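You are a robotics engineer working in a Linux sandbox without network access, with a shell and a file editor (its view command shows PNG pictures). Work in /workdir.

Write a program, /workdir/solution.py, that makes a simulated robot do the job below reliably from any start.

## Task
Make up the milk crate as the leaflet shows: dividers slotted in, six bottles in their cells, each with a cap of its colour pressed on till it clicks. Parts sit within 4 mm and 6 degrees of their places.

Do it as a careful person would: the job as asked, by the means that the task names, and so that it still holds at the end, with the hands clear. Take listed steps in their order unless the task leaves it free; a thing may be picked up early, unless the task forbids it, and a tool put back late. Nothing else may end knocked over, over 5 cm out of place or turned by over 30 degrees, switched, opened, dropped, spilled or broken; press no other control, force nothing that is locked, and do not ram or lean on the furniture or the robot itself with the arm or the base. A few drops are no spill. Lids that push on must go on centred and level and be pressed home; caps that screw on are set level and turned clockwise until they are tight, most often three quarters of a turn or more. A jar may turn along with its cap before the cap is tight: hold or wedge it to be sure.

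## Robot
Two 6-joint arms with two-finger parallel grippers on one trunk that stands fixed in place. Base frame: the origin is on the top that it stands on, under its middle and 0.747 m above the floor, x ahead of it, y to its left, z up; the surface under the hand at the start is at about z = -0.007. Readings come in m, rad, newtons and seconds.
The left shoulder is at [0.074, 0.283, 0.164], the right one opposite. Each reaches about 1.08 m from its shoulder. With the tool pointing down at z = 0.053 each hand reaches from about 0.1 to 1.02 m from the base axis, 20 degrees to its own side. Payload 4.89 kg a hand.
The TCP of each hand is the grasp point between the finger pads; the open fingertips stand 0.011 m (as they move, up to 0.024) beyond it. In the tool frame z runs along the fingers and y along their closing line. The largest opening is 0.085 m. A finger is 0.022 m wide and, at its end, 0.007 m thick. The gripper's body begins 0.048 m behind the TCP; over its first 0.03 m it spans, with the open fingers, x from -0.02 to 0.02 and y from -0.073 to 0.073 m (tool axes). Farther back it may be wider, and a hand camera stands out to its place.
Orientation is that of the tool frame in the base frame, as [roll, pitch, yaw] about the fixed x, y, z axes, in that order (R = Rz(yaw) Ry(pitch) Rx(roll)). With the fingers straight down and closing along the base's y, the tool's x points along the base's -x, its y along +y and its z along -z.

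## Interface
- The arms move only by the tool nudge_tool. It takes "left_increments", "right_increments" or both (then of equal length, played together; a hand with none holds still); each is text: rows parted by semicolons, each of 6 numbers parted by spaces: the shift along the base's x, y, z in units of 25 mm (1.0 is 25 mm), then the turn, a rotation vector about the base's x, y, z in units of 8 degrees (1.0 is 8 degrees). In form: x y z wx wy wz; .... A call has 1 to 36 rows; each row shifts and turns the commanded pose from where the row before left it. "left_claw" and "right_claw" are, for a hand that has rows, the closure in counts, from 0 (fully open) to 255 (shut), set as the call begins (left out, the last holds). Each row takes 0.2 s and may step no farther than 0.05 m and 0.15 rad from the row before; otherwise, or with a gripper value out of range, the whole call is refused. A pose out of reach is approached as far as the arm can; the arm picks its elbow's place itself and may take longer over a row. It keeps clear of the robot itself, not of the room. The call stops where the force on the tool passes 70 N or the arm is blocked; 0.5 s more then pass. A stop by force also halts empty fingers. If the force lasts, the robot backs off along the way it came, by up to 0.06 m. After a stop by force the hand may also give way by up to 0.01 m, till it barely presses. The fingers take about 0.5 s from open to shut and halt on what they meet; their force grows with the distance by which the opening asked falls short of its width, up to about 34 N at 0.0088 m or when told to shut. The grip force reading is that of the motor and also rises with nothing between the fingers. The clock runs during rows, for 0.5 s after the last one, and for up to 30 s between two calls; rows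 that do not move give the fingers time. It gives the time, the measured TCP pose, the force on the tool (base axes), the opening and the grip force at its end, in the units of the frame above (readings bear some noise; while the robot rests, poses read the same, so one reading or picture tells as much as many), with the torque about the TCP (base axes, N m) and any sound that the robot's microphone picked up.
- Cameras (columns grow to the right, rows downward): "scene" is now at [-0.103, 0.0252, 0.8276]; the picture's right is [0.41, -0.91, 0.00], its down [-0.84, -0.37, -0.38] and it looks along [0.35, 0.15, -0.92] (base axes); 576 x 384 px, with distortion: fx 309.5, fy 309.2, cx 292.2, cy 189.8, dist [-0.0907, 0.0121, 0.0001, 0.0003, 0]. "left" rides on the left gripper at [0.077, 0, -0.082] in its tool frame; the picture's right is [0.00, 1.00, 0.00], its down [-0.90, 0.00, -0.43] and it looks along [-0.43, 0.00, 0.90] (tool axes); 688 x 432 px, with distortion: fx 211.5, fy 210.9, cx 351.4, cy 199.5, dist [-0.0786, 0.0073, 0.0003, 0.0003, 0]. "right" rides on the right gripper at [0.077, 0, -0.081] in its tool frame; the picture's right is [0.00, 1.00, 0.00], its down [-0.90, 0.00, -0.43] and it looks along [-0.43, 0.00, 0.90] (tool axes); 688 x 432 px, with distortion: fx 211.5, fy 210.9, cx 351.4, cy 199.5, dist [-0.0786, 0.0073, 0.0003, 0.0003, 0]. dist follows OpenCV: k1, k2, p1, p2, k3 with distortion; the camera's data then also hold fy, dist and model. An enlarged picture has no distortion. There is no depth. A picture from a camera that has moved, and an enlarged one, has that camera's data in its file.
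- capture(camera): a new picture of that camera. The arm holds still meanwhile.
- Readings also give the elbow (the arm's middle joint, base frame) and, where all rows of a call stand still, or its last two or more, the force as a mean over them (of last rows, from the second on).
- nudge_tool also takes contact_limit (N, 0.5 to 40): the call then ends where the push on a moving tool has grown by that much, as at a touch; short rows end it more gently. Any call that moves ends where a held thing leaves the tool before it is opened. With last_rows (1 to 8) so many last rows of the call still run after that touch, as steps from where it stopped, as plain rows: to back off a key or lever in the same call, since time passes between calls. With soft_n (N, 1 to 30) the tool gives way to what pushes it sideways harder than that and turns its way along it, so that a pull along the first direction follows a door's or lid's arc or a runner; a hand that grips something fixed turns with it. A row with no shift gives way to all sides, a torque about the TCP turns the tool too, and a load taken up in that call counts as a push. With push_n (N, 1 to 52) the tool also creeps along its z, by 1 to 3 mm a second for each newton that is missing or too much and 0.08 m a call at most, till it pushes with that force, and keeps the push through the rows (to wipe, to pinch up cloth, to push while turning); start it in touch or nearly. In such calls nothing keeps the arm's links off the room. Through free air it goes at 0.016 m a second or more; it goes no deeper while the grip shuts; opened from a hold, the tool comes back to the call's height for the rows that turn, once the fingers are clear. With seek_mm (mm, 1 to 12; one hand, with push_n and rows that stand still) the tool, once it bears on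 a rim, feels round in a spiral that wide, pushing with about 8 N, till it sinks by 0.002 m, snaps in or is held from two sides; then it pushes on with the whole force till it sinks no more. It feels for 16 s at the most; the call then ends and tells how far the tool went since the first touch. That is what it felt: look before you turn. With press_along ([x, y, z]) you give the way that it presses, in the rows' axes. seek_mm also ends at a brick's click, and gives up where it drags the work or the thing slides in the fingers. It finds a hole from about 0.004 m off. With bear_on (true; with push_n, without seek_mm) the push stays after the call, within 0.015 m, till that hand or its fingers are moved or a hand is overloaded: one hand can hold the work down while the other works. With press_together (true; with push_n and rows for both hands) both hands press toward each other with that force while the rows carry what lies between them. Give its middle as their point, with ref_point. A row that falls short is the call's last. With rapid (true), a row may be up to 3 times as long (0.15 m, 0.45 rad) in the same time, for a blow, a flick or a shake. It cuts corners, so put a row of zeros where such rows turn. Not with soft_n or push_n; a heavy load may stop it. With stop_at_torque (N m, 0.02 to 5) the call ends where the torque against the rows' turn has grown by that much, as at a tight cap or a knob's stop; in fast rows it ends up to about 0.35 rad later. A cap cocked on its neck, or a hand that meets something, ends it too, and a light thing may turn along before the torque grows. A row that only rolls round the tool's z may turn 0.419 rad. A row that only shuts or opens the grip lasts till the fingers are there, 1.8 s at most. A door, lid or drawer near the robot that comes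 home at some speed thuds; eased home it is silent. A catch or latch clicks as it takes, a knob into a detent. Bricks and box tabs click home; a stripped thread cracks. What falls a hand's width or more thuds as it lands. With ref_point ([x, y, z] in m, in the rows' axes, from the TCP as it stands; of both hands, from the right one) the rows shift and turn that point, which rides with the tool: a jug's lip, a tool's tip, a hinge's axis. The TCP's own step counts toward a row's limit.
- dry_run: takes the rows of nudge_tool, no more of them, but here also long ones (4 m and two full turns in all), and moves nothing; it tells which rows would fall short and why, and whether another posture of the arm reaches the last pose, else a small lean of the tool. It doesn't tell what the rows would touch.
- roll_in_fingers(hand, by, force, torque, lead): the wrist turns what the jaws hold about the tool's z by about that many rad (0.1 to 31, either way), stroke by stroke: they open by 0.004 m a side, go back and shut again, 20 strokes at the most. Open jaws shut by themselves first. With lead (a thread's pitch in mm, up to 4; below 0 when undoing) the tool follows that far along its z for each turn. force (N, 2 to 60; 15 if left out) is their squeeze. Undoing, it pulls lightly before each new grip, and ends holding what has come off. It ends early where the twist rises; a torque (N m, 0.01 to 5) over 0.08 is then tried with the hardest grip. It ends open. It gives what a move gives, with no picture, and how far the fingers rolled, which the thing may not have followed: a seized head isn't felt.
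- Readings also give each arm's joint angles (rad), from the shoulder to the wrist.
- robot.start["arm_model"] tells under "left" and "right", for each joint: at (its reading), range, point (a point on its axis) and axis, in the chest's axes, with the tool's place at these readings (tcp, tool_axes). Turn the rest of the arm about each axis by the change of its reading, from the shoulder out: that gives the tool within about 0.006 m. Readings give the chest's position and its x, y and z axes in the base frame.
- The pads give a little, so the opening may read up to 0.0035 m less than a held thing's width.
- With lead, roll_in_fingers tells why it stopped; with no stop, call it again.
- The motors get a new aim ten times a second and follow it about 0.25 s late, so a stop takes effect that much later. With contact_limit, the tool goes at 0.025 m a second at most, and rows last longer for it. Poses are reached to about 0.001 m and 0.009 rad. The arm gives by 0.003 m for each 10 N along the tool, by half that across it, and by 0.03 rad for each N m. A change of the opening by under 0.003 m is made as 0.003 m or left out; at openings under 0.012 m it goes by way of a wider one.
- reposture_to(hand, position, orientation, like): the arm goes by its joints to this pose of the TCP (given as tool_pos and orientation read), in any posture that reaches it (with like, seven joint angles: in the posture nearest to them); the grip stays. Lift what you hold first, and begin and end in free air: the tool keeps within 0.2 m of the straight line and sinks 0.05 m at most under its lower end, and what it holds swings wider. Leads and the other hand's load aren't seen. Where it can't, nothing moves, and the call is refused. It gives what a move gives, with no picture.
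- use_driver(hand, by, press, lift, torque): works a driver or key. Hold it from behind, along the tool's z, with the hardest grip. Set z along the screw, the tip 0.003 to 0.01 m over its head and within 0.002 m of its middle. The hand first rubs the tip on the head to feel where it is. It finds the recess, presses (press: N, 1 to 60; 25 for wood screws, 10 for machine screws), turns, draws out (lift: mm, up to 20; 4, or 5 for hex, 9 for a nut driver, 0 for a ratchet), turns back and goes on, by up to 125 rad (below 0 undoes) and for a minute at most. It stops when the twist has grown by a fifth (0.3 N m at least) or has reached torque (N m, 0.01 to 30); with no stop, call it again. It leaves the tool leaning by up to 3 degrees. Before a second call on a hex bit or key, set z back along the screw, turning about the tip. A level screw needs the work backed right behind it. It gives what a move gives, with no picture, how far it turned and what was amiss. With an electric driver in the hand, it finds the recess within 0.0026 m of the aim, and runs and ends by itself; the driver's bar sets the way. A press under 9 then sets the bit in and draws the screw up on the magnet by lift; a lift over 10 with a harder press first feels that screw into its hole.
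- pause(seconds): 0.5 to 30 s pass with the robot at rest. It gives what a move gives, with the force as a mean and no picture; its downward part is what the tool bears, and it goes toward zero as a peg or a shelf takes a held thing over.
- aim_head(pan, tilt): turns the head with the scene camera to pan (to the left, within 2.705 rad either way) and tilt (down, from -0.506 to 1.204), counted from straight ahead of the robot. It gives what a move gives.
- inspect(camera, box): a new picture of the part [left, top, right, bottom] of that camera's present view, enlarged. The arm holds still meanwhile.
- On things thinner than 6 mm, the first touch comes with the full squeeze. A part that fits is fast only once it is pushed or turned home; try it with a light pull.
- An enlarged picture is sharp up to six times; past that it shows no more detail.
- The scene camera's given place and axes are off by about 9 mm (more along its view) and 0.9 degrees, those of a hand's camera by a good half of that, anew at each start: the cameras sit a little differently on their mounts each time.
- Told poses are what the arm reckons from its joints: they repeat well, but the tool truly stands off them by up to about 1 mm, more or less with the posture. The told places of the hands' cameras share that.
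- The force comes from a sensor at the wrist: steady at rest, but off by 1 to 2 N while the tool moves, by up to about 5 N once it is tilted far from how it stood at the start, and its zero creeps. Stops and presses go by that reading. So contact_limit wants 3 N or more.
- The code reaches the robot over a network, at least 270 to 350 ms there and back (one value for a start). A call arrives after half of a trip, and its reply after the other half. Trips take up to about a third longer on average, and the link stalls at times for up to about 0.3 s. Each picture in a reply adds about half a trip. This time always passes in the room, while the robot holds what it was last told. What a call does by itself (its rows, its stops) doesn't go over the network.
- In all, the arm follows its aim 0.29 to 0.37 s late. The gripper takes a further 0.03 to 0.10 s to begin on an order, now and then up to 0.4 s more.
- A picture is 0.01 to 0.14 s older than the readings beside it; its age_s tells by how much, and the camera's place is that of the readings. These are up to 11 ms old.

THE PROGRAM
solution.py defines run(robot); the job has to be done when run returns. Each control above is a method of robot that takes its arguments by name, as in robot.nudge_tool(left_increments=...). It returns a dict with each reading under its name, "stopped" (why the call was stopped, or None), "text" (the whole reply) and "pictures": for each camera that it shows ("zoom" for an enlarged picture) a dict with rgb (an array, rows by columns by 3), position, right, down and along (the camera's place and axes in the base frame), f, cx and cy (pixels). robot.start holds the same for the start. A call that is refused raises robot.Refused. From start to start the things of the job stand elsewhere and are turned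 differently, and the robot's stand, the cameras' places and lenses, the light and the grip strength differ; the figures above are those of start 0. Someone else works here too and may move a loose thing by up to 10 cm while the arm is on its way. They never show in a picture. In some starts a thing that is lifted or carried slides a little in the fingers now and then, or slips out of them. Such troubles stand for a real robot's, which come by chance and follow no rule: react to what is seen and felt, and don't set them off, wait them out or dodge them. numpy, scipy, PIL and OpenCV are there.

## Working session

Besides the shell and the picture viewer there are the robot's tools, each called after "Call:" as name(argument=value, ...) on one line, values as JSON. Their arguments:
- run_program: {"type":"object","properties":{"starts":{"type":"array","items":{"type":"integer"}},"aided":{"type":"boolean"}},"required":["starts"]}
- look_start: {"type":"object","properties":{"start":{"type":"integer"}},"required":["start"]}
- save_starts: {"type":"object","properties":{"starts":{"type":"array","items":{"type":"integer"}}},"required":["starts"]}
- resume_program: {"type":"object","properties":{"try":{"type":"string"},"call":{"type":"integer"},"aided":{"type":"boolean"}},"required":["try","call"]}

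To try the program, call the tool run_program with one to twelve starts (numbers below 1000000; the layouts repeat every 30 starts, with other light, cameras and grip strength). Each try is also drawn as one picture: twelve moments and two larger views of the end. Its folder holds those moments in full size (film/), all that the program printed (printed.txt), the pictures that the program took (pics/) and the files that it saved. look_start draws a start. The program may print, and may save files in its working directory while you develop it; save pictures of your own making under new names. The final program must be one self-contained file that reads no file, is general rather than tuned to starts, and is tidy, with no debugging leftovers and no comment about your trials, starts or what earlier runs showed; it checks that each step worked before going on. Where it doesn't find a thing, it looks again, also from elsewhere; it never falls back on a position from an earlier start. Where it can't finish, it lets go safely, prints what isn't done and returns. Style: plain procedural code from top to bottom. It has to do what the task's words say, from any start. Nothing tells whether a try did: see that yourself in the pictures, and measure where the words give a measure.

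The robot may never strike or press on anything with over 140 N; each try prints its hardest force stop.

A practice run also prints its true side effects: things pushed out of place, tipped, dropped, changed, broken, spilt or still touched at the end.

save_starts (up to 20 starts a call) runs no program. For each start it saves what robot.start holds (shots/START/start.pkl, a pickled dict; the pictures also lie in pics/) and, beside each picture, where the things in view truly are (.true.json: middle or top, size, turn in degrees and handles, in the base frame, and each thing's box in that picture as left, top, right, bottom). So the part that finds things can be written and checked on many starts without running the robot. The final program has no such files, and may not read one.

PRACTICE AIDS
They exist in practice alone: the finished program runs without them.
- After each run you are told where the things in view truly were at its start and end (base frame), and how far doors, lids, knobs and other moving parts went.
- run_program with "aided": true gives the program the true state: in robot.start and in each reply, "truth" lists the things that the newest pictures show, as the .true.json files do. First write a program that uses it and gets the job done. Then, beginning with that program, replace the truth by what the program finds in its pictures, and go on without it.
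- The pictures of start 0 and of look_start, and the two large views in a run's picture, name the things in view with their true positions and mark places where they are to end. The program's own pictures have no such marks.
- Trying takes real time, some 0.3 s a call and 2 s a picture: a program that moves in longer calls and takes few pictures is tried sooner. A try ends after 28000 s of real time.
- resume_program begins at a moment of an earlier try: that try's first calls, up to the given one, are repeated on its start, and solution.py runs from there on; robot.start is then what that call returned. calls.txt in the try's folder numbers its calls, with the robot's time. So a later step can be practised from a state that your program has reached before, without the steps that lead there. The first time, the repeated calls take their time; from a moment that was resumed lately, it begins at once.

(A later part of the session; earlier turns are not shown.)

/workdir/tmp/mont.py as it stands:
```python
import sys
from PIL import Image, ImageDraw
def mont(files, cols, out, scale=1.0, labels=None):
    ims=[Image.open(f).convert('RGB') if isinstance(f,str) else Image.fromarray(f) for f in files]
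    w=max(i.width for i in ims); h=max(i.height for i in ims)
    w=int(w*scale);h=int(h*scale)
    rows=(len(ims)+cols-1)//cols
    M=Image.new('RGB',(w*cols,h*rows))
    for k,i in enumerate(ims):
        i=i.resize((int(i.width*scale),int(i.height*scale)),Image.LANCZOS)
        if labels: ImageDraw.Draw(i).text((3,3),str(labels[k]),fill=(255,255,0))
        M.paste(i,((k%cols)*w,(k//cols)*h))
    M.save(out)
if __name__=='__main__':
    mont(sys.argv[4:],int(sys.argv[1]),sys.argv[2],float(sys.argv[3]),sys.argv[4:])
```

```bash
cd /workdir && cat dev/p6*.py dev/p7*.py
```

```text
# ---------------------------------------------------------------- finding things

TABLE_MIDDLE, TABLE_REACH = np.array([0.25, 0.0]), np.array([0.5, 0.8])
LABEL = drum(BOTTLE_RADIUS, 0.026, 0.096)
RACK_SEATS = (("long divider", RACK_PITCH), ("short divider", 0.0), ("short divider", -RACK_PITCH))
LOOKS = {kind: edges_of(solids[0]) for kind, solids in SOLIDS.items()}
LOOKS["rack"] = np.concatenate([edges_of(block([0.12, 0.12, WALL]))] +
                               [edges_of(block(BOARDS[kind], WALL, seat)) for kind, seat in RACK_SEATS])
LOOKS["leaflet"] = np.r_[LOOKS["leaflet"], edges_of(sheet(0.39, 0.065, 0.0, 0.06), -STEP),
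                         edges_of(sheet(0.39, 0.05, 0.0, 0.19), -STEP)]  # the two rows of drawings
LOOKS["bottle"] = np.r_[edges_of(LABEL), edges_of(drum(BOTTLE_RADIUS, 0.096, 0.1), -STEP)[1::3]]
MOUTH = edges_of(drum(0.0163, BOTTLE_HEIGHT - 0.0001, BOTTLE_HEIGHT), LINE)
USUAL_SCORE = {"leaflet": 0.35, "crate": 0.75, "rack": 0.4, "bottle": 0.65, "cap": 0.85, **dict.fromkeys(BOARDS, 0.8)}


def attitudes(kind):
    """The ways that a thing can rest on the table, as (offset of its frame, axes)."""
    count = {"leaflet": 48, "rack": 24, "crate": 12, "bottle": 1, "cap": 1}.get(kind, 0)
    ways = [(np.zeros(3), turn(i * 2 * np.pi / max(count, 24) * UP)) for i in range(count)]
    if kind == "leaflet":
        return [(offset, axes) for offset, axes in ways if axes[0, 1] > 0.45]
    if kind == "bottle" or kind in BOARDS:
        _, middle, _, half = LABEL if kind == "bottle" else SOLIDS[kind][0]
        lying = turn(np.arange(12)[:, None] * np.pi / 12 * UP) @ turn([np.pi / 2, 0.0, 0.0])
        ways += [(half[1] * UP - axes @ middle, axes) for axes in lying]
    return ways


def unexplained(job, views, colour, but=None):
    """The fields of a colour, without what the robot and the known things cover."""
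    images = [field(job, view, colour) + view.hidden for view in views]
    for thing in job.things:
        if but is None or but is not thing and but is not thing.home:
            edges = LOOKS[thing.kind]
            for view, image in zip(views, images):
                blot_out(image, project(job, view, in_base(thing, edges[:, :3] + 0.002 * edges[:, 6:9])))
    return images


def mouths(job, view, places):
    """How clearly a bottle's mouth, a thin dark ring, shows near each place at a standing bottle's height."""
    step = 0.002
    if "rings" not in view.fields:
        grid = table_grid(job, TABLE_MIDDLE, TABLE_REACH, step)
        light = cv2.GaussianBlur(np.log(view.rgb.mean(2, dtype=np.float32) + 10), (0, 0), 0.6)
        flat = sample(light, project(job, view, grid + BOTTLE_HEIGHT * UP)).reshape(-1, len(np.unique(grid[:, 0])))
        rings = 0
        for angle in np.arange(20) * np.pi / 10:
            inside, on, outside = (np.roll(flat, np.round(radius / step * heading(angle)[:2]).astype(int), (1, 0))
                                   for radius in (0.0115, 0.0163, 0.021))
            rings += np.nan_to_num(np.clip((np.minimum(inside, outside) - on) / 0.12, -0.5, 1)) / 20
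        view.fields["rings"] = np.mean([cv2.dilate(rings, np.ones((n, n))) for n in (3, 7, 11, 17)], 0)
    return (sample(view.fields["rings"], (places[:, :2] - TABLE_MIDDLE + TABLE_REACH) / step) +
            sample(view.hidden, project(job, view, places + BOTTLE_HEIGHT * UP)))


def likeness(job, views, images, kind, positions, axes, margin=0.012):
    """How well the views show such a thing at each position: about 1 where it is there."""
    result = scores(job, views, images, LOOKS[kind], positions, axes, margin) / USUAL_SCORE[kind]
    if kind == "bottle" and axes[2, 2] > 0.9:
        rings = [mouths(job, view, positions) for view in views]
        return 1.2 * result + 0.6 * pooled(np.nansum(rings, 0), np.isfinite(rings).sum(0), len(views))
    return result


def candidates(job, views, images, kind, colour, places):
    """The few poses on the table that best suit a thing of this kind."""
    found, kept = [], []
    middles = places + {"cap": 0.01, "bottle": 0.04, "crate": 0.05, "rack": 0.02}.get(kind, 0) * UP
    hints = [sample(cv2.blur(cv2.dilate(np.nan_to_num(image), np.ones((5, 5))), (9, 9)) + 0 * image,
                    project(job, view, middles)) for view, image in zip(views, images)]
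    hints = pooled(np.nansum(hints, 0), np.isfinite(hints).sum(0), len(views))
    places = places[np.argsort(-hints)[:1500 if colour in ("wood", "paper") else 200]]
    for offset, axes in attitudes(kind):
        merit = likeness(job, views, images, kind, places + offset, axes, 0.018)
        found += [(merit[i], places[i], offset, axes) for i in np.argsort(-merit)[:100]]
    for _, place, offset, axes in sorted(found, key=lambda pose: -pose[0]):
        if len(kept) < 8 and all(np.linalg.norm(place - other) > 0.035 for other, _ in kept):
            kept.append((place, new_thing(kind, place + offset, axes, colour)))
    return [thing for _, thing in kept]


def refine(job, views, looks, position, axes, spread, margins, frame=LEVEL):
    """The score and the pose that best suit the looks (fields, edges), within a spread of shifts and turns."""
    pivot = axes @ looks[0][1][:, :3].mean(0)

    def poses(offsets):
        turns = turn(offsets[..., 3:] @ frame.T)
        return position + offsets[..., :3] @ frame.T + pivot - turns @ pivot, turns @ axes

    def merit(offsets, margin):
        return sum(scores(job, views, images, edges, *poses(offsets), margin) for images, edges in looks)

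    offset, score = best_fit(merit, spread, margins)
    return score, *poses(offset)


def find(job, views, colour, kinds, places, least=0.4):
    """Adds to the known things those of these kinds that the views show at one of the places, the clearest first."""
    kinds, images = list(kinds), unexplained(job, views, colour)
    places = places[solid_distance(places + 0.03 * UP, solids_of(job.things) + MAST) > 0.01]
    options = [thing for kind in set(kinds) for thing in candidates(job, views, images, kind, colour, places)]
    while options:
        merits = [likeness(job, views, images, thing.kind, thing.position[None], thing.axes)[0] for thing in options]
        if max(merits) < least:
            break
        thing = options[np.argmax(merits)]
        _, thing.position, thing.axes = refine(job, views, [(images, LOOKS[thing.kind])], thing.position, thing.axes,
                                               [0.004, 0.004, 0, 0, 0, 0.1], (0.015, 0.008))
        thing.merit=max(merits)
        job.things.append(thing)
        kinds.remove(thing.kind)
        images = unexplained(job, views, colour)
        options = [other for other in options if other.kind in kinds and
                   solid_distance(middle_of(other), solids_of([thing])) > 0.012]


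def calibrate(job, views, crate, height_doubt):
    """Fits how a camera sits on its mount, and the crate's pose with it, to that camera's close-ups of the crate."""
    corners = np.array([(x, y, z) for x in (-0.5, 0.5) for y in (-0.5, 0.5) for z in (1,)]) * CRATE
    seen = []
    for view in views:
        looks, pose = [([field(job, view, "wood") + view.hidden], LOOKS["crate"])], (crate.position, crate.axes)
        _, *pose = refine(job, [view], looks, *pose, [0.008] * 3 + [0, 0, 0.04], (0.025, 0.003))
        score, *pose = refine(job, [view], looks, *pose, [0.001] * 3 + [0.01] * 3, (0.003, 0.001))
        if score > 0.2:
            seen.append((view, project(job, view, pose[0] + corners @ pose[1].T)))

    def misses(x):
        points = crate.position + x[6:9] + corners @ (turn(x[9] * UP) @ crate.axes).T
        result = [x[:3] / 0.01, x[3:6] / 0.015, [x[8] / height_doubt]]
        for view, places in seen:
            ahead = ((points - view.position) @ view.axes - x[:3]) @ turn(x[3:6])
            result.append(((pixels(view, ahead) - places) / view.focal * ahead[:, 2:] / 0.0005).ravel())
        return np.concatenate(result)

    fit = least_squares(misses, np.zeros(10), loss="soft_l1", x_scale=0.001)
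    job.mounts[views[0].camera] = fit.x[:6]
    crate.position, crate.axes = crate.position + fit.x[6:9], turn(fit.x[9] * UP) @ crate.axes
    return np.sqrt(np.mean(fit.fun[7:]**2))*.5

# ---------------------------------------------------------------- choosing grips
# A hold is the pose of a thing in the tool frame. A grip is a hand, a hold, and the tool poses that lead to it.

WIDTH = {"long divider": 0.004, "short divider": 0.004, "bottle": 2 * NECK_RADIUS, "cap": 2 * CAP_RADIUS}
CRUISE = 0.18  # over the table: higher than all that stands on it
HOVER = 0.06


def is_upright(thing):
    return thing.axes[2, 2] > 0.9


def new_hold(tilt, height, width, depth, aside=0.0):
    """The pads pinch the thing's axis at `height`, `depth` behind their tips and `aside` from their middle."""
    axes = tool_axes(0.0, tilt).T
    position = np.array([aside, 0.0, tip_length(width) - depth]) - height * axes[:, 2]
    return SimpleNamespace(position=position, axes=axes, width=width, tilt=tilt)


def holds_for(thing):
    width = WIDTH[thing.kind]
    if thing.kind in BOARDS:
        # A short divider is held off its middle, where it crosses the long one.
        return [new_hold(0.0, 0.056, width, 0.02, 0.0 if thing.kind == "long divider" else 0.022)]
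    if thing.kind == "cap":
        return [new_hold(tilt, 0.0075, width, 0.005 - 0.004 * abs(tilt), -0.006 * np.sign(tilt))
                for tilt in (0, 0.25, -0.25, 0.5, -0.5, 0.75, -0.75)]
    if is_upright(thing):
        return [new_hold(tilt, 0.135, width, 0.012) for tilt in (0, 0.3, -0.3, 0.6, -0.6, 0.9, -0.9, 1.2)]
    return [new_hold(tilt, 0.08, 2 * BOTTLE_RADIUS, 0.014) for tilt in (-1.0, -0.8, -1.25, -1.5)]


def tool_poses(kind, position, axes, hold):
    """The tool poses at which the held thing has this pose, or one that is alike."""
    spins = np.arange(0, 2 * np.pi - 0.01, np.pi if kind in BOARDS else np.pi / 12)
    tool = axes @ turn(spins[:, None] * UP) @ hold.axes.T
    return position - tool @ hold.position, tool


def clearance(job, hand, positions, axes, balls, solids):
    """For each tool pose the least room to the things about; -1 where the arm can't take that pose."""
    joints = inverse(hand, positions, axes)
    result = np.full(len(joints), -1.0)
    able = within_limits(joints)
    if able.any():
        room, spare = room_left(hand, joints[able], balls, solids, job.table - 0.02)
        room[:, :len(LINK_OF_BALL)] -= 0.008
        result[able] = np.where(spare.min(1) > 0, room.min(1), -1.0)
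    return result


def obstacles(job, thing):
    """The solids that the hand has to keep off while it takes or sets this thing."""
    homes = ("crate", "rack", *BOARDS) if thing.kind in BOARDS else ()
    return solids_of([other for other in job.things if other is not thing and other.kind not in homes])


def highest(job, hand, position, axes, balls, solids, most):
    """The highest place, up to `most` above this one, that the tool can go straight up to."""
    line = position + np.linspace(0, max(most, 0), 12)[:, None] * UP
    room = clearance(job, hand, line, axes, balls, solids)
    return line[max(np.sum(np.cumprod(room > min(room[0] - 0.002, 0.004))) - 1, 0)]


def grips_on(job, thing):
    """The grips that have room at the thing, the best first."""
    grips, solids = [], obstacles(job, thing)
    for hand, hold in itertools.product(HANDS, holds_for(thing)):
        opening = min(hold.width + 0.022, FULL_GAP)
        positions, axes = tool_poses(thing.kind, thing.position, thing.axes, hold)
        offsets = [0, -0.5 * HOVER * axes[..., 2], -HOVER * axes[..., 2], 0.03 * UP]
        room = np.min([clearance(job, hand, positions + offset, axes, hand_balls(opening), solids)
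                       for offset in offsets], 0)
        joints = inverse(hand, positions, axes)
        least, most = swing_range(hand, joints_of(job, hand)[0], solids_of(job.things))
        able = (room > 0.003) & (np.abs(axes[:, 2, 1]) < 0.15) & (joints[:, 0] > least) & (joints[:, 0] < most)
        costs = (4 * abs(hold.tilt - holds_for(thing)[0].tilt) + 100 * np.maximum(0.018 - room, 0)
                 + 0.3 * effort(joints_of(job, hand), joints) + np.maximum(1.2 - joints[:, 2], 0))
        grips += [SimpleNamespace(thing=thing, hand=hand, hold=hold, opening=opening, position=positions[i],
                                  axes=axes[i], cost=costs[i]) for i in np.flatnonzero(able)]
    return sorted(grips, key=lambda grip: grip.cost)


def settings(job, grip, goal, start):
    """The tool poses that set the held thing at the goal, the best first, each with the place to come down from."""
    thing, hand, hold = grip.thing, grip.hand, grip.hold
    positions, axes = tool_poses(thing.kind, goal.position, goal.axes, hold)
    rise = max(job.table + CRUISE - goal.position[2], 0.08)
    balls, solids = hand_balls(hold.width + 0.012), obstacles(job, thing)
    room = np.min([clearance(job, hand, positions + height * UP, axes, balls, solids)
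                   for height in (0, 0.03, rise)], 0)
    joints = inverse(hand, positions, axes)
    least, most = swing_range(hand, start[0], solids)
    costs = 100 * np.maximum(0.015 - room, 0) + 0.5 * effort(start, joints)
    if thing.kind == "bottle":
        # The fingers open across the crate, where the walls stand firm; the short dividers would swing aside.
        costs += 8 * np.abs(axes[:, :, 1] @ goal.axes[:, 0])
    return [(positions[i], axes[i], positions[i] + rise * UP)
            for i in np.argsort(costs) if room[i] > 0.002 and least < joints[i, 0] < most]


def can_carry(job, grip, goal):
    """Whether the hand has a free way to the grip and on to the goal. Notes where it comes from and lifts to."""
    hand, thing = grip.hand, grip.thing
    balls, near = hand_balls(grip.opening), obstacles(job, thing)
    loaded = np.r_[hand_balls(grip.hold.width), load_balls(thing.kind, grip.hold)]
    hover = grip.position - HOVER * grip.axes[:, 2]
    grip.lookout = highest(job, hand, hover, grip.axes, balls, near, job.table + CRUISE + 0.025 - hover[2])
    grip.lifted = highest(job, hand, grip.position, grip.axes, loaded, near,
                          max(job.table + CRUISE - thing.position[2], 0.03))
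    poses = inverse(hand, np.array([grip.lookout, grip.position, grip.lifted]), grip.axes)
    ends = settings(job, grip, goal, poses[2])
    if not ends or grip.lifted[2] < grip.position[2] + 0.015:
        return False
    position, axes, over = ends[0]
    others = solids_of([other for other in job.things if other is not thing])
    return (plan_way(job, hand, joints_of(job, hand), poses, balls, solids_of(job.things)) is not None and
            plan_way(job, hand, poses[2], inverse(hand, np.array([over, position]), axes), loaded, others) is not None)


def choose_grip(job, errands):
    """The best grip that serves one of the errands (thing, goal), with its goal; None where there is none."""
    options = [(grip, goal) for thing, goal in errands for grip in grips_on(job, thing)]
    options.sort(key=lambda option: option[0].cost - urgency(option[0].thing))
    return next(((grip, goal) for grip, goal in options if can_carry(job, grip, goal)), None)


def urgency(thing):
    """A bottle that stands within the sweep of a shoulder hinders that arm, so it goes first."""
    distance = min(np.linalg.norm((thing.position - SHOULDER * MIRROR[hand])[:2]) for hand in HANDS)
    return 100 * max(0.25 - distance, 0) if thing.kind == "bottle" and is_upright(thing) else 0.0
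```

```bash
cd /workdir && cat dev/x6.py dev/x9.py
```

```text
import pickle,time
LOG=[]; ZOOM=True
def truth_things(truth):
    T=[]
    for t in truth:
        k=[k for k in ('cap','bottle','crate','long divider','short divider') if k in t['name']]
        if not k: continue
        n=t['name']; col='green' if 'semi' in n or 'green' in n else 'blue' if 'whole' in n or 'blue' in n else 'red' if k[0] in('cap','bottle') else None
        R=turn(np.radians(t['yaw'])*UP); p=np.array(t['centre'])-t['size'][2]/2*UP
        if t['tilt']>45:
            R=R@turn([np.pi/2,0,0]); p=np.array(t['centre'])-R[:,2]*t['size'][2]/2
        o=new_thing(k[0],p,R,col); o.tilt=t['tilt']; o.centre=np.array(t['centre']); T.append(o)
    return T
def proj(pic,P):
    d=np.array(P)-pic['position']; x=d@pic['right']/(d@pic['along']); y=d@pic['down']/(d@pic['along'])
    k=pic.get('dist',np.zeros(5)); r2=x*x+y*y; g=1+k[0]*r2+k[1]*r2*r2
    return np.stack([pic['f']*x*g+pic['cx'],pic.get('fy',pic['f'])*y*g+pic['cy']],-1)
def shot(job,h,tag,pts=None,**extra):
    r=job.robot.capture(camera=h); ps=[r['pictures'][h]]
    if pts is not None and ZOOM:
        u=proj(ps[0],pts); b=np.r_[np.maximum(u.min(0)-12,0),np.minimum(u.max(0)+12,[688,432])]
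        ps.append(job.robot.inspect(camera=h,box=[int(v) for v in b])['pictures']['zoom'])
    for p in ps: LOG.append(dict(p,rgb=cv2.imencode('.png',p['rgb'])[1],camera=h,tag=tag,truth=r['truth'],t=job.reading['t'],tool={g:tool_pose(job,g) for g in HANDS},joints={g:joints_of(job,g) for g in HANDS},gap={g:finger_gap(job,g) for g in HANDS},**extra))
    return truth_things(r['truth'])
def ball(c,r): return c+np.array(list(itertools.product((-r,r),(-r,r),(0,))))
def sync(job,T,skip=None):
    for t in job.things:
        c=[o for o in T if o.kind==t.kind and o.colour==t.colour and not any(x is not t and x.kind==t.kind and np.linalg.norm(x.position-o.position)<0.015 for x in job.things)]
        if c:
            o=min(c,key=lambda o:np.linalg.norm(o.position-t.position)); d=np.linalg.norm(o.position-t.position)
            if d<0.13:
                if d>0.004 or abs(np.sin(yaw_of(o.axes)-yaw_of(t.axes)))>0.05 and t.kind not in('cap','bottle'): say(job,'MOVED',t.kind,t.colour,t.position.round(3),o.position.round(3),o.tilt,np.degrees(yaw_of(o.axes)-yaw_of(t.axes)).round())
                t.position,t.axes=o.position,o.axes
def say(job,*a): print('%6.1f'%job.reading['t'],*[('touch' if 'as much as was asked' in str(x) else x) for x in a])
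def nearest_pose(job,hand,kind,position,axes,hold):
    if kind in BOARDS:
        P,A=tool_poses(kind,position,axes,hold); i=np.argmax(A[:,:,0]@job.aim[hand][1][:,0]); return P[i],A[i]
    y=job.aim[hand][1][:,1]; A=tool_axes(np.arctan2(y[1],y[0])+np.pi/2,hold.tilt)
    return position-A@hold.position,A
def feel(job,hand,position,force=5,step=0.005):
    ok=glide(job,hand,position,step=step,contact_limit=force)
    if not ok: say(job,'stop',job.reading['stopped'],(tool_pose(job,hand)[0]-position).round(4),np.round(job.reading[hand+'_force'],1))
    return np.linalg.norm(tool_pose(job,hand)[0]-position)
def inhand(job,hand,T,thing,hold,tag):
    p,R=tool_pose(job,hand); c=[o for o in T if o.kind==thing.kind and o.colour==thing.colour]
    if not c: say(job,tag,'not seen'); return np.zeros(3)
    h={'bottle':.073,'cap':.007}.get(thing.kind,.037); e=hold.position+hold.axes[:,2]*h
    o=min(c,key=lambda o:np.linalg.norm(o.centre-p-R@e)); d=R.T@(o.centre-p)-e
    say(job,tag,'SLIP' if np.linalg.norm(d)>0.003 or o.tilt>1 else '',(d*1000).round(1),'tilt',o.tilt,'gap',finger_gap(job,hand),'F',np.round(job.reading[hand+'_force'],1),np.round(job.reading[hand+'_torque'],3))
    return d
def transfer(job,g,place):
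    h,t=g.hand,g.thing; crate=job.crate; top={'bottle':.146,'cap':.014}.get(t.kind,.074); rad={'bottle':.04,'cap':.04}.get(t.kind,.1)
    say(job,'---',t.kind,t.colour,h,g.hold.tilt,t.position.round(3))
    if not travel(job,h,g.lookout,g.axes,g.opening,[g.position,g.lifted]): say(job,'travel failed',job.reading['text'][:200]); return False
    was=t.position; sync(job,shot(job,h,'lookout',kind=t.kind,at=t.position))
    if np.linalg.norm(was-t.position)>0.012: return False
    p,A=nearest_pose(job,h,t.kind,t.position,t.axes,g.hold); glide(job,h,p-HOVER*A[:,2],A)
    sync(job,shot(job,h,'hover',ball(t.position+top*UP,rad),kind=t.kind,at=t.position))
    if np.linalg.norm(was-t.position)>0.012: glide(job,h,g.lookout); return False
    if feel(job,h,p)>0.004: sync(job,shot(job,h,'blocked')); glide(job,h,p-HOVER*A[:,2]); return False
    set_fingers(job,h,0,3)
    if abs(finger_gap(job,h)-g.hold.width)>0.003:
        say(job,'bad grip',finger_gap(job,h)); set_fingers(job,h,g.opening); glide(job,h,p-HOVER*A[:,2]); sync(job,shot(job,h,'missed')); return False
    job.things=[o for o in job.things if o is not t]; job.load[h]=load_balls(t.kind,g.hold)
    def lost(where):
        if abs(finger_gap(job,h)-g.hold.width)<0.003 and not job.reading['stopped']: return False
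        say(job,'LOST',where,job.reading['stopped'],job.reading.get('heard'),finger_gap(job,h),tool_pose(job,h)[0],'grip at',p.round(3))
        job.reading=job.robot.pause(seconds=1.5); job.load[h]=NO_LOAD
        T=shot(job,h,'lost'); q=job.aim[h][0].copy(); q[2]=max(q[2],0.3); glide(job,h,q,gap=0.085); T=shot(job,h,'lost')+T
        c=[o for o in T if o.kind==t.kind and o.colour==t.colour and not any(x.kind==t.kind and np.linalg.norm(x.position-o.position)<0.015 for x in job.things)]
        for o in c[:1]: say(job,'now',o.centre,o.tilt); job.things.append(o)
        sync(job,T); return True
    glide(job,h,p+0.025*UP,step=0.01) and glide(job,h,p+g.lifted-g.position)
    if lost('lift'): return False
    inhand(job,h,shot(job,h,'lifted',kind=t.kind,hold=vars(g.hold)),t,g.hold,'lifted')
    goal=new_thing(t.kind,in_base(crate,place.position),crate.axes@place.axes,t.colour)
    for pos,A,over in settings(job,g,goal,joints_of(job,h)):
        if travel(job,h,over,A,then=[pos]): break
        if lost('carry'): return False
    else: say(job,'no way'); raise StopIteration
    cpts=in_base(crate,[[a*0.102,b*0.07,z] for a in(-1,1) for b in(-1,1) for z in (0.066,)])
    for attempt in range(5):
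        T=shot(job,h,'over',np.r_[cpts if t.kind!='cap' else ball(goal.position,.03),ball(tool_pose(job,h)[0],0.025)] if attempt==0 else None,kind=t.kind,hold=vars(g.hold)); sync(job,T); d=inhand(job,h,T,t,g.hold,'over')
        goal=new_thing(t.kind,in_base(crate,place.position),crate.axes@place.axes,t.colour)
        if t.kind=='cap': goal.position=min((o.position for o in job.things if o.kind=='bottle'),key=lambda q:np.linalg.norm(q-goal.position))+0.136*UP
        pos,A=nearest_pose(job,h,t.kind,goal.position,goal.axes,g.hold)
        pos=pos-A@(d*[1,0,1])+[0,0,0] if np.linalg.norm(d)>0.002 else pos
        if attempt: pos=pos+0.0015*heading(attempt*np.pi/2+yaw_of(crate.axes))
        clear=0.02 if t.kind=='cap' else 0.085
        glide(job,h,np.r_[pos[:2],job.aim[h][0][2]],A) and glide(job,h,pos+clear*UP,step=0.02)
        if lost('down'): return False
        inhand(job,h,shot(job,h,'near',ball(tool_pose(job,h)[0],rad) if attempt==0 else None,kind=t.kind,hold=vars(g.hold)),t,g.hold,'near')
        say(job,'err',((tool_pose(job,h)[0]-job.aim[h][0])*1000).round(1),turn_between(job.aim[h][1],tool_pose(job,h)[1]).round(4))
        short=feel(job,h,pos-0.004*UP,5,0.004 if t.kind!='cap' else 0.002)
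        job.reading['stopped']=None
        if lost('insert'): return False
        if short<0.009: break
        shot(job,h,'stuck',kind=t.kind,hold=vars(g.hold)); glide(job,h,pos+0.11*UP,step=0.02)
    else: say(job,'cannot insert'); raise StopIteration
    if t.kind=='cap':
        job.heard=''; glide(job,h,job.aim[h][0]-0.007*UP,step=0.002); say(job,'press in grip',job.heard,np.round(job.reading[h+'_force'],1),(tool_pose(job,h)[0]-pos).round(4))
        glide(job,h,job.aim[h][0]+0.005*UP)
    set_fingers(job,h,g.hold.width+0.012); job.load[h]=NO_LOAD
    goal.placed=True; job.things.append(goal)
    glide(job,h,pos+0.06*UP,step=0.015)
    if t.kind=='cap' and 'snap' not in job.heard:
        y=A[:,1]; A=tool_axes(np.arctan2(y[1],y[0])+np.pi/2); q=goal.position+(0.014+tip_length(0.016))*UP
        glide(job,h,q+0.04*UP,A,gap=0.016); glide(job,h,q+0.012*UP); feel(job,h,q-0.004*UP,5,0.003)
        for f in (35,50):
            play(job,h,[job.aim[h][0]]*6,[A]*6,push_n=f); say(job,'push',f,job.heard,np.round(job.reading[h+'_force'],1),(tool_pose(job,h)[0]-q).round(4),job.reading['text'][:150].replace('\n',' '))
            job.aim[h]=tool_pose(job,h)[0],A
            if 'snap' in job.heard: break
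        glide(job,h,q+0.06*UP,step=0.015); say(job,'after push err',((tool_pose(job,h)[0]-job.aim[h][0])*1000).round(1))
    sync(job,shot(job,h,'placed',kind=t.kind)); say(job,'placed',(crate.axes.T@(goal.position-crate.position)-place.position).round(4))
    q=job.aim[h][0].copy(); q[2]=max(q[2],0.21); glide(job,h,q)
    return True
def run(robot):
    job=SimpleNamespace(robot=robot,reading=robot.start,heard='',table=-0.005,things=[],load={h:NO_LOAD for h in HANDS})
    job.aim={h:tool_pose(job,h) for h in HANDS}
    def note(T):
        for o in T:
            if not any(x.kind==o.kind and np.linalg.norm(x.position-o.position)<0.02 for x in job.things): job.things.append(o)
    note(truth_things(robot.start['truth']))
    try:
        for h in HANDS:
            p=job.aim[h][0].copy(); p[2]=0.38; glide(job,h,p,step=0.045)
            q=joints_of(job,h); g=np.array([q[0],-0.2,1.63,1.43-0.25,np.pi/2,0.0])
            follow(job,h,np.array([q,g]))
        job.reading=robot.aim_head(pan=0.0,tilt=1.2)
        for c in ('scene',)+HANDS: note(shot(job,c,'A'))
        crate=job.crate=[t for t in job.things if t.kind=='crate'][0]; job.table=crate.position[2]
        for h in ('right',):
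            m=MIRROR[h]; s=m[1]
            for tag,xy,yaw,tl in (('in',(0.14,-0.10),-np.pi/2,0.3),('mid',(0.46,-0.12),np.pi,0.4)):
                if travel(job,h,np.array([*xy,0.38])*m,tool_axes(yaw*s,tl)): note(shot(job,h,tag))
        def G(k,c,x,y,z,a=0): return new_thing(k,[x,y,z],turn(a*UP),c)
        cols=list(zip(('blue','green','red'),(-.064,0,.064)))
        steps=[[G('long divider',None,0,0,.008)],[G('short divider',None,x,0,.008,np.pi/2) for x in(-.032,.032)]]+[[G('bottle',c,x,y,.008) for c,x in cols] for y in(.032,-.032)]+[[G('cap',c,x,y,.144) for c,x in cols for y in(.032,-.032)]]
        for todo in steps:
            if todo[0].kind=='short divider' and steps[0]: continue
            for _ in range(len(todo)+5):
                if not todo: break
                E=[]
                for pl in todo:
                    goal=new_thing(pl.kind,in_base(crate,pl.position),crate.axes@pl.axes); goal.place=pl
                    if pl.kind=='cap' and not any(o.kind=='bottle' and np.linalg.norm((o.position-goal.position)[:2])<0.01 for o in job.things): continue
                    E+=[(t,goal) for t in job.things if not t.placed and t.kind==pl.kind and t.colour==pl.colour and is_upright(t)]
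                r=choose_grip(job,E)
                if r is None: say(job,'no grip'); break
                if transfer(job,r[0],r[1].place): todo[:]=[x for x in todo if x is not r[1].place]
    except StopIteration: pass
    except Exception:
        import traceback; print(traceback.format_exc())
    pickle.dump(LOG,open('log.pkl','wb'))
    print('\n'*3000)
import pickle,time
def proj(pic,P):
    d=np.array(P)-pic['position']; x=d@pic['right']/(d@pic['along']); y=d@pic['down']/(d@pic['along'])
    k=pic.get('dist',np.zeros(5)); r2=x*x+y*y; g=1+k[0]*r2+k[1]*r2*r2
    return np.stack([pic['f']*x*g+pic['cx'],pic.get('fy',pic['f'])*y*g+pic['cy']],-1)
def run(robot):
    job=SimpleNamespace(robot=robot,reading=robot.start,heard='',table=-0.005,things=[],load={h:NO_LOAD for h in HANDS})
    job.aim={h:tool_pose(job,h) for h in HANDS}
    truth={}; log=[]
    def note(r):
        for t in r.get('truth',[]): truth[(t['name'],round(t['centre'][0],2),round(t['centre'][1],2))]=t
        job.things=[]
        for t in truth.values():
            k=[k for k in ('cap','bottle','crate','rack','long divider','short divider') if k in t['name']]
            if k: job.things.append(new_thing(k[0],[*t['centre'][:2],t['foot_top_z'][0]-(0.07 if t['tilt']>45 else 0)],turn(np.radians(t['yaw'])*UP)))
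        job.things+=extra
    extra=[]
    def keep(p,h,tag): log.append(dict(p,camera=h,tag=tag,tool={g:tool_pose(job,g) for g in HANDS},joints={g:joints_of(job,g) for g in HANDS},gap={g:finger_gap(job,g) for g in HANDS}))
    def shot(h,tag,pts=None):
        r=robot.capture(camera=h); p=r['pictures'][h]; note(r); keep(p,h,tag)
        if pts is not None:
            u=proj(p,pts); b=np.r_[np.maximum(u.min(0)-12,0),np.minimum(u.max(0)+12,p['rgb'].shape[1::-1])]
            keep(robot.inspect(camera=h,box=[int(v) for v in b])['pictures']['zoom'],h,tag)
    note(robot.start)
    for c,p in robot.start['pictures'].items(): keep(p,c,'S')
    for h in HANDS:
        p=job.aim[h][0].copy(); p[2]=0.38; glide(job,h,p,step=0.045)
        q=joints_of(job,h); g=np.array([q[0],-0.2,1.63,1.43-0.25,np.pi/2,0.0])
        follow(job,h,np.array([q,g]))
    job.reading=robot.aim_head(pan=0.0,tilt=1.2)
    for h in ('scene',)+HANDS: shot(h,'A')
    job.gains={}; job.mounts={c:np.zeros(6) for c in ('scene',)+HANDS}
    V=[new_view(job,v['camera'],v) for v in log[3:]]; I=[field(job,v,'paper') for v in V]
    extra.append(candidates(job,V,I,'leaflet','paper',table_grid(job,(0.45,0),(0.25,0.4),0.015))[0]); note({})
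    for h in HANDS:
        p,A=job.aim[h]; knuckle=p-HAND*A[:,2]
        for target in ((0.0,-0.5,0),(0.1,0.2,0)):
            d=target*MIRROR[h]-knuckle; A=tool_axes(np.arctan2(d[1],d[0]),0.75)
            ok=travel(job,h,knuckle+HAND*A[:,2],A); print(h,'B',ok,job.reading['t'])
            if ok: shot(h,'B')
    crate=[t for t in job.things if t.kind=='crate'][0]
    pts=in_base(crate,[[a*0.102,b*0.07,z] for a in(-1,1) for b in(-1,1) for z in (0,0.066)])
    shot('scene','cal',pts)
    for h in ('right','left'):
        s=MIRROR[h][1]; c=crate.position+0.066*UP; q1=inverse(h,c,tool_axes(np.pi))[0]
        for dy,tilt,back in ((-1.6,-.5,.22),(-1.6,0,.3),(-1.6,0,.09),(1.6,0,.09),(1.6,0,.3),(1.6,-.5,.22)):
            R=tool_axes(np.pi+s*(q1+dy),tilt)
            for more in (0,0.04,0.08):
                ok=travel(job,h,c-(back+more)*R[:,2],R)
                if ok: break
            print(h,'cal',dy,tilt,back,more,ok,job.reading['stopped'],job.reading['t'])
            if ok: shot(h,'cal',pts)
    for v in log: v['rgb']=cv2.imencode('.png',v['rgb'])[1]
    pickle.dump((log,list(truth.values())),open('survey.pkl','wb'))
    print('\n'*3000)
```

```bash
cd /workdir && cat tmp/dv.py tmp/two.sh tmp/t3.py tmp/t1.py; ls runs | tr '\n' ' '
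```

```text
import json,cv2,numpy as np,glob,pickle,os,sys
from PIL import Image
np.set_printoptions(precision=4,suppress=True,linewidth=200)
def load(f):
    j=json.load(open(f.replace('.png','.json'))); p={k:(np.array(v) if isinstance(v,list) else v) for k,v in j.items()}
    p['rgb']=np.array(Image.open(f).convert('RGB')); return p
def proj0(pic,P):
    d=np.array(P)-pic['position']; z=d@pic['along']; x=d@pic['right']/z; y=d@pic['down']/z
    k=pic.get('dist',np.zeros(5)); r2=x*x+y*y; g=1+k[0]*r2+k[1]*r2*r2
    return np.stack([pic['f']*x*g+pic['cx'],pic.get('fy',pic['f'])*y*g+pic['cy']],-1)
def plane_img(pic,o,ax,ay,w,h,res,grid=0.05):
    U,V=np.meshgrid(np.arange(w)*res,np.arange(h)*res)
    P=np.array(o)+U[...,None]*np.array(ax)+V[...,None]*np.array(ay)
    im=cv2.remap(pic['rgb'],proj0(pic,P).astype(np.float32),None,cv2.INTER_LINEAR)
    if grid:
        n=int(round(grid/res)); im[::n,::3]=(255,255,0); im[::3,::n]=(255,255,0)
    return im
def save(im,f='tmp/m1.png'): Image.fromarray(im).save(f)
def load_survey(d):
    log,truth=pickle.load(open(d+'/survey.pkl','rb'))
    for v in log: v['rgb']=cv2.imdecode(v['rgb'],1)
    return log,truth
sys.path.insert(0,'/workdir/tmp')
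from mont import mont
def load_log(d):
    log=pickle.load(open(d+'/log.pkl','rb'))
    for v in log: v['rgb']=cv2.imdecode(v['rgb'],1)
    return log
def parts(*n):
    for k in n: exec(open(glob.glob(f'/workdir/dev/p{k}_*.py')[0]).read(),globals())
SURVEYS=[d for d in sorted(glob.glob('/workdir/runs/00[89]_start*')+glob.glob('/workdir/runs/010_start*'),key=lambda d:int(d.split('start')[1])) if os.path.exists(d+'/survey.pkl')]
def new_job():
    return SimpleNamespace(table=-0.005,things=[],gains={},mounts={c:np.zeros(6) for c in ('scene','left','right')})
def pad(im): return cv2.copyMakeBorder(im,0,432-im.shape[0],0,688-im.shape[1],0)
def truth_things(truth):
    T=[]
    for t in truth:
        k=[k for k in ('cap','bottle','crate','long divider','short divider','rack') if k in t['name']]
        if not k: continue
        n=t['name']; col='green' if 'semi' in n or 'green' in n else 'blue' if 'whole' in n or 'blue' in n else 'red' if k[0] in('cap','bottle') else 'wood'
        R=turn(np.radians(t['yaw'])*UP); p=np.array(t['centre'])-t['size'][2]/2*UP
        if t['tilt']>45:
            R=R@turn([-np.pi/2,0,0]); p=np.array(t['centre'])-R[:,2]*t['size'][2]/2
        o=new_thing(k[0],p,R,col); o.tilt=t['tilt']; o.centre=np.array(t['centre'])
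        if not any(x.kind==o.kind and np.linalg.norm(x.centre-o.centre)<0.01 for x in T): T.append(o)
    return T
def fieldpic(job,v):
    f=lambda n:field(job,v,n)[...,None]
    return np.clip(f('wood')*[200,160,0]+f('red')*[255,0,0]+f('green')*[0,255,0]+f('blue')*[0,80,255]+f('paper')*[150,150,150],0,255).astype(np.uint8)
def draw(job,v,im,edges,p,R,col=(255,0,255)):
    e=(camera_pose(job,v)[0]-p)@R; on=np.sum((e-edges[:,:3])*edges[:,6:9],1)*np.sum((e-edges[:,:3])*edges[:,9:12],1)<0
    for x in edges[on]:
        u=project(job,v,p+np.array([x[:3]-x[3:6]*0.3,x[:3]+x[3:6]*0.3])@R.T)
        cv2.line(im,*[tuple(int(round(a*16)) for a in w) for w in u],col,1,cv2.LINE_AA,4)
    return im
def fitpad(im):
    s=min(431.9/im.shape[0],687.9/im.shape[1])
    return pad(im if im.shape[:2]==(432,688) else cv2.resize(im,(int(im.shape[1]*s),int(im.shape[0]*s)),interpolation=cv2.INTER_AREA))
def mounts_for(d):
    n=d.split('start')[1]; f=[s for s in SURVEYS if s.endswith('start'+n)]
    return pickle.load(open(f[0]+'/mounts.pkl','rb')) if f else None
NEW=sorted(glob.glob('/workdir/runs/022_start*'),key=lambda d:int(d.split('start')[1]))
def mounts_for(d):
    n=d.split('start')[1]; f=[s for s in NEW+SURVEYS if s.endswith('start'+n)]
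    return pickle.load(open(f[0]+'/mounts.pkl','rb')) if f else None
def mkview(job,v):
    job.aim=dict(v['tool']); job.reading={h+'_finger_gap':v['gap'][h] for h in v['gap']}
    return new_view(job,v['camera'],v)
export OMP_NUM_THREADS=1 OPENBLAS_NUM_THREADS=1; f=$1; shift; python $f 0 "$@" > tmp/o1.txt 2>&1 & python $f 1 "$@" > tmp/o2.txt 2>&1; wait; cat tmp/o1.txt tmp/o2.txt
exec(open('tmp/dv.py').read())
parts(0,1,2,3,4,5,6)
ims=[];lab=[]
KINDS=sys.argv[2]
for n in (0,5,7,10,11,16)[int(sys.argv[1])::2]:
    d='runs/014_start%d'%n; log=load_log(d); job=new_job(); job.mounts=mounts_for(d)
    for v in log[:3]: mkview(job,v)
    job.table=truth_things(log[0]['truth'])[0].position[2]+.001
    for v in log:
        if v['tag']!='over' or 'dist' in v or KINDS not in v['kind']: continue
        w=mkview(job,v); T=truth_things(v['truth']); p,A=v['tool'][v['camera']]; k=v['kind']
        hp,hA=p+A@v['hold']['position'],A@v['hold']['axes']; H={'bottle':.073,'cap':.007}.get(k,.037)
        t=min([t for t in T if t.kind==k],key=lambda t:np.linalg.norm(t.position-hp))
        if k=='bottle': looks=[([field(job,w,'mouth')],MOUTH),([field(job,w,t.colour)],LOOKS[k])]
        else: looks=[([field(job,w,t.colour)],LOOKS[k])]
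        s,fp,fA=refine(job,[w],looks,hp,hA,[.003,.0007,.003,0,.03,0],(.008,.002 if k=='bottle' else .001),A)
        e1=(fp+fA[:,2]*H-t.centre)@A*1000
        c=[t for t in T if t.kind=='crate']; im=draw(job,w,w.rgb.copy(),np.concatenate([l[1] for l in looks]),fp,fA)
        job.things=[new_thing(k,fp,fA,t.colour)]; out=''
        if k=='cap':
            b=min([t for t in T if t.kind=='bottle'],key=lambda t:np.linalg.norm(t.position[:2]-hp[:2]))
            s2,cp,cA=refine(job,[w],[(unexplained(job,[w],'mouth'),MOUTH)],b.position+[.002,-.002,.001],LEVEL,[.003,.003,0,0,0,0],(.008,.002)); e2=(cp-b.position)@A*1000
            draw(job,w,im,MOUTH,cp,cA)
        elif c:
            c=c[0]; s2,cp,cA=refine(job,[w],[(unexplained(job,[w],'wood'),LOOKS['crate'])],c.position+[.003,-.003,.001],c.axes,[.004,.004,0,0,0,.03],(.012,.0015)); e2=(cp-c.position)@A*1000
            out='yaw %.1f'%np.degrees(yaw_of(cA@c.axes.T)); draw(job,w,im,LOOKS['crate'],cp,cA)
        else: continue
        print(n,v['camera'][0],k[:5],'tl',v['hold']['tilt'],'%.2f'%s,e1.round(1),'pitch %.1f/%.0f'%(np.degrees(turn_between(hA,fA)@A[:,1]),t.tilt),'| %.2f'%s2,e2[:2].round(1),out,'| rel',(e1-e2)[:2].round(1),flush=True)
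        ims.append(fitpad(im))
if sys.argv[1]=='0': mont(ims[:9],3,'tmp/m1.png',0.85)
exec(open('tmp/dv.py').read())
parts(0,1,2,3,4,5,6)
import time
mode=sys.argv[2]; ims=[]
SET=SURVEYS if mode=='old' else NEW
for d in (SET[int(sys.argv[1])::2] if len(sys.argv)<4 else [s for s in SET if s.split('start')[1] in sys.argv[3:]]):
    log,truth=load_survey(d); job=new_job(); T=truth_things(truth); t0=time.time()
    if mode!='A': job.mounts=mounts_for(d); job.table=T[0].position[2]
    V=[mkview(job,v) for v in log if v['tag']!='S' and (v['tag'] in 'AB' or mode!='A' and 'dist' in v and v['camera']!='scene')]
    out=d[-7:]
    for col,kinds in (('paper',['leaflet']),('wood',['crate']),('wood',['rack']))+tuple((c,['cap','bottle']*3) for c in('red','green','blue')):
        G=table_grid(job,(0.45,0),(0.25,0.4),0.015) if col=='paper' else table_grid(job,(0.35,0),(0.3,0.55),0.015) if col=='wood' else table_grid(job,(0.25,0),(0.5,0.75),0.01)
        n=len(job.things); find(job,V[:3] if len(kinds)==1 else V,col,kinds,G,0.2); out+=' |'
        for o in job.things[n:]:
            tt=[t for t in T if t.kind==o.kind and t.colour==col and (t.tilt>45)==(o.axes[2,2]<.5)]
            if o.kind=='rack': D=[t for t in T if 'divider' in t.kind]; tt=[new_thing('rack',np.mean([t.position for t in D],0),D[0].axes)]
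            e=min([np.linalg.norm((in_base(o,[0,0,.073])-in_base(t,[0,0,.073]))[:2])*1000 for t in tt]+[999])
            out+=' %s%.2f(%s)'%(o.kind[:1] if o.axes[2,2]>.5 else 'L',o.merit,'-' if col=='paper' else 'X' if 30<e else round(e))
    print(out.replace('0.','.'),'%.0fs'%(time.time()-t0),flush=True)
    if len(sys.argv)>3:
        for v in V[:1]+V[3:8]:
            im=v.rgb.copy()
            for o in job.things: draw(job,v,im,LOOKS[o.kind],o.position,o.axes,(255,0,255) if o.kind=='cap' else (0,255,255))
            ims.append(pad(im))
if ims: mont(ims,3,'tmp/m1.png',0.9)
003_start0 004_start0 005_start0 006_start3 007_start2 007_start4 008_start0 008_start1 008_start10 008_start11 008_start2 008_start3 008_start4 008_start5 008_start6 008_start7 008_start8 008_start9 009_start12 009_start13 009_start14 009_start15 009_start16 009_start17 009_start19 009_start20 009_start21 009_start22 009_start23 009_start24 010_start25 010_start26 010_start27 010_start29 010_start31 010_start34 010_start36 010_start42 010_start45 010_start58 011_start3 011_start5 011_start7 011_start8 011_start9 012_start0 012_start10 012_start11 012_start14 012_start16 012_start3 012_start5 012_start7 012_start8 012_start9 013_start2 013_start21 013_start58 013_start7 013_start8 014_start0 014_start10 014_start11 014_start16 014_start3 014_start5 014_start7 014_start8 015_start3 016_start3 017_start3 018_start3 019_start7 020_start3 021_start122 021_start129 021_start133 021_start134 021_start137 021_start139 021_start140 021_start141 021_start142 021_start143 021_start144 021_start145 022_start0 022_start10 022_start11 022_start16 022_start2 022_start25 022_start29 022_start36 022_start4 022_start45 022_start5 022_start7 
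```

View /workdir/start0/pics/000_scene.png

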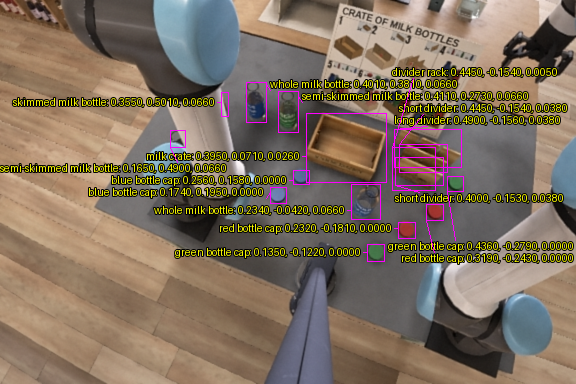

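```bash
cd /workdir && sh tmp/two.sh tmp/t3.py cap; cp tmp/m1.png tmp/m2.png; sh tmp/two.sh tmp/t3.py divider
```

```text
0 l cap tl 0 0.68 [-0.2 -1.   1.1] pitch -0.6/0 | 0.62 [ 0.6 -0.8]  | rel [-0.8 -0.2]
0 l cap tl 0 0.67 [ 0.2 -0.3 -0.2] pitch 1.5/0 | 0.63 [ 1.2 -1.3]  | rel [-1.  1.]
0 l cap tl 0 0.71 [-1.  -0.3  1.4] pitch 0.8/0 | 0.56 [ 0.5 -0.5]  | rel [-1.5  0.2]
0 l cap tl 0 0.74 [-0.2 -0.5  0.2] pitch 1.4/0 | 0.65 [ 0.5 -0.6]  | rel [-0.7  0.1]
0 l cap tl 0 0.67 [-1.6 -0.6  2.3] pitch 0.8/0 | 0.71 [ 0.  -0.8]  | rel [-1.6  0.2]
0 r cap tl 0 0.71 [-1.   0.6  0.4] pitch -0.6/0 | 0.63 [-0.  -0.3]  | rel [-0.9  0.9]
7 r cap tl 0 0.62 [-0.9  0.1 -0.8] pitch 0.7/0 | 0.86 [-0.4 -0.3]  | rel [-0.6  0.4]
7 r cap tl 0 0.66 [-1.3 -1.2 -0.7] pitch 0.4/0 | 0.81 [-0.6 -0.5]  | rel [-0.7 -0.7]
7 r cap tl 0 0.67 [-1.1  0.  -0.3] pitch 0.7/0 | 0.76 [ 0.4 -0.1]  | rel [-1.5  0.1]
7 r cap tl 0 0.71 [-0.9  0.1 -0.3] pitch 0.7/0 | 0.89 [-0. -0.]  | rel [-0.8  0.1]
7 r cap tl -0.25 0.68 [-1.5 -0.1 -0.9] pitch 4.4/3 | 0.81 [-0.2  0.5]  | rel [-1.3 -0.6]
7 r cap tl 0.5 0.65 [-0.2 -0.1 -1.2] pitch -0.8/2 | 0.00 [-2.  -0.5]  | rel [1.7 0.4]
11 l cap tl 0 0.76 [-1.   0.3  1.2] pitch -0.8/0 | 0.64 [0.4 0.6]  | rel [-1.4 -0.2]
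11 l cap tl 0 0.66 [ 0.5 -0.1 -0.7] pitch 0.7/0 | 0.60 [ 0.9 -0.1]  | rel [-0.4  0.1]
11 l cap tl 0 0.68 [-0.8  0.2  0.8] pitch 1.5/0 | 0.69 [0.5 0. ]  | rel [-1.4  0.2]
11 l cap tl 0 0.62 [-0.6 -0.8 -0. ] pitch 1.2/0 | 0.57 [-0.2  0.1]  | rel [-0.4 -0.9]
11 l cap tl 0 0.72 [-0.6  0.5  0.8] pitch 1.1/0 | 0.60 [0.5 0.3]  | rel [-1.1  0.2]
5 r cap tl 0 0.66 [-0.3  0.5 -0.4] pitch 0.6/0 | 0.79 [-0.6  0.4]  | rel [0.3 0.1]
5 r cap tl 0 0.65 [-2.   0.2  1.2] pitch -0.7/0 | 0.82 [0.1 0.5]  | rel [-2.1 -0.3]
5 r cap tl 0 0.78 [-1.4  0.2  0.1] pitch 0.5/0 | 0.93 [-0.6  0.5]  | rel [-0.8 -0.3]
5 r cap tl 0 0.79 [-1.1 -0.3 -0.5] pitch -0.2/0 | 0.80 [-0.7  0.3]  | rel [-0.4 -0.6]
5 r cap tl 0 0.60 [-1.   0.   0.3] pitch -0.3/0 | 0.74 [0.5 0.2]  | rel [-1.5 -0.1]
5 l cap tl 0 0.62 [-0.6 -1.1 -0.1] pitch 1.8/0 | 0.67 [ 0.6 -0.5]  | rel [-1.2 -0.6]
10 l cap tl 0 0.68 [-0.4  0.5  0.6] pitch 0.6/0 | 0.81 [0.4 0.1]  | rel [-0.8  0.4]
10 l cap tl 0 0.59 [-0.7  0.2  0.4] pitch 1.4/0 | 0.73 [ 0.5 -0.2]  | rel [-1.3  0.4]
10 l cap tl 0 0.71 [-1.1  0.2  0.1] pitch 0.5/0 | 0.80 [ 0.3 -0.1]  | rel [-1.4  0.3]
10 l cap tl 0 0.73 [-0.7  0.4  0.9] pitch 0.2/0 | 0.67 [ 0.3 -0.1]  | rel [-1.1  0.5]
10 l cap tl 0 0.66 [ 0.   0.7 -1.1] pitch 2.7/0 | 0.63 [ 1.6 -0.1]  | rel [-1.6  0.8]
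10 l cap tl -0.25 0.78 [-0.6  0.6 -0.7] pitch 2.3/0 | 0.81 [0.4 0.8]  | rel [-0.9 -0.2]
16 l cap tl 0 0.66 [0.5 0.8 0.3] pitch 1.5/0 | 0.65 [1.4 0.4]  | rel [-0.8  0.5]
16 l cap tl 0 0.79 [-0.4  1.3  0.7] pitch 1.1/0 | 0.53 [1.1 1.1]  | rel [-1.5  0.1]
16 l cap tl 0 0.79 [-0.   0.   0.9] pitch 0.7/0 | 0.63 [0.8 0.3]  | rel [-0.8 -0.3]
16 r cap tl 0 0.57 [-1.   0.7  0. ] pitch 0.2/0 | 0.49 [-0.9  0.3]  | rel [-0.1  0.4]
16 l cap tl 0 0.72 [-0.2  1.2  1.2] pitch -0.2/0 | 0.72 [0.9 0.3]  | rel [-1.1  0.9]
16 l cap tl -0.5 0.69 [-0.6 -0.6  0.8] pitch 1.1/0 | 0.56 [0.4 0.1]  | rel [-1.  -0.7]
0 r long  tl 0.0 0.10 [-3.4  0.7 -2. ] pitch 0.4/0 | 0.57 [-0.3 -0.1] yaw -0.3 | rel [-3.1  0.8]
0 r short tl 0.0 0.29 [-0.3  1.2  2.8] pitch 0.8/0 | 0.62 [-0.2 -0.3] yaw -0.3 | rel [-0.1  1.5]
0 r short tl 0.0 0.28 [1.  1.  2.1] pitch 0.5/0 | 0.63 [0.3 0.1] yaw -0.2 | rel [0.7 0.9]
7 r long  tl 0.0 0.24 [ 2.8 -0.4  0.4] pitch 0.1/0 | 0.55 [ 0.6 -0.5] yaw 0.0 | rel [2.2 0.1]
7 r short tl 0.0 0.30 [ 1.7 -0.2  0. ] pitch -0.2/0 | 0.61 [-0.1  0.3] yaw -0.1 | rel [ 1.8 -0.5]
7 r short tl 0.0 0.28 [ 2.5 -0.3  0.2] pitch 1.4/0 | 0.63 [-0.4  0.1] yaw -0.2 | rel [ 2.9 -0.4]
11 r long  tl 0.0 0.31 [ 2.2  0.5 -6.4] pitch 3.3/0 | 0.53 [0.5 0.9] yaw 0.3 | rel [ 1.7 -0.4]
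11 r short tl 0.0 0.41 [ 1.1  0.3 -2. ] pitch 2.2/0 | 0.61 [-0.1  0. ] yaw 0.2 | rel [1.1 0.3]
11 r short tl 0.0 0.35 [ 2.5 -0.6  2.1] pitch 2.0/2 | 0.54 [ 0.9 -0.2] yaw 0.2 | rel [ 1.6 -0.3]
5 r long  tl 0.0 0.27 [3.5 0.2 1.6] pitch 2.3/0 | 0.65 [-0.3 -0.1] yaw 0.4 | rel [3.8 0.2]
5 r short tl 0.0 0.32 [-3.4 -0.1 -4.1] pitch -0.9/2 | 0.64 [ 0.  -0.2] yaw 0.4 | rel [-3.4  0.1]
5 r short tl 0.0 0.31 [-4.1  0.6 -2.2] pitch -1.1/0 | 0.64 [ 0.7 -0.3] yaw 0.3 | rel [-4.8  0.9]
10 r long  tl 0.0 0.27 [-1.1 -0.6 -3.9] pitch 3.0/0 | 0.59 [-0.2 -0. ] yaw -0.1 | rel [-0.9 -0.5]
10 r short tl 0.0 0.25 [ 2.4  0.3 -1.6] pitch -0.1/0 | 0.65 [ 0.2 -0.3] yaw -0.1 | rel [2.2 0.6]
10 r short tl 0.0 0.34 [ 3.2 -0.2 -1.4] pitch 1.2/0 | 0.68 [ 0.3 -0.7] yaw -0.0 | rel [2.9 0.5]
16 r long  tl 0.0 0.26 [-0.2  0.4 -1.5] pitch 3.6/0 | 0.62 [ 0.5 -0.7] yaw -0.2 | rel [-0.7  1.1]
16 r short tl 0.0 0.31 [ 0.9  0.1 -7.4] pitch 0.1/0 | 0.65 [-0.6  0.3] yaw -0.1 | rel [ 1.5 -0.2]
16 r short tl 0.0 0.34 [ 2.1  0.6 -2.2] pitch 0.8/0 | 0.62 [-0.7 -0. ] yaw -0.1 | rel [2.8 0.6]
```

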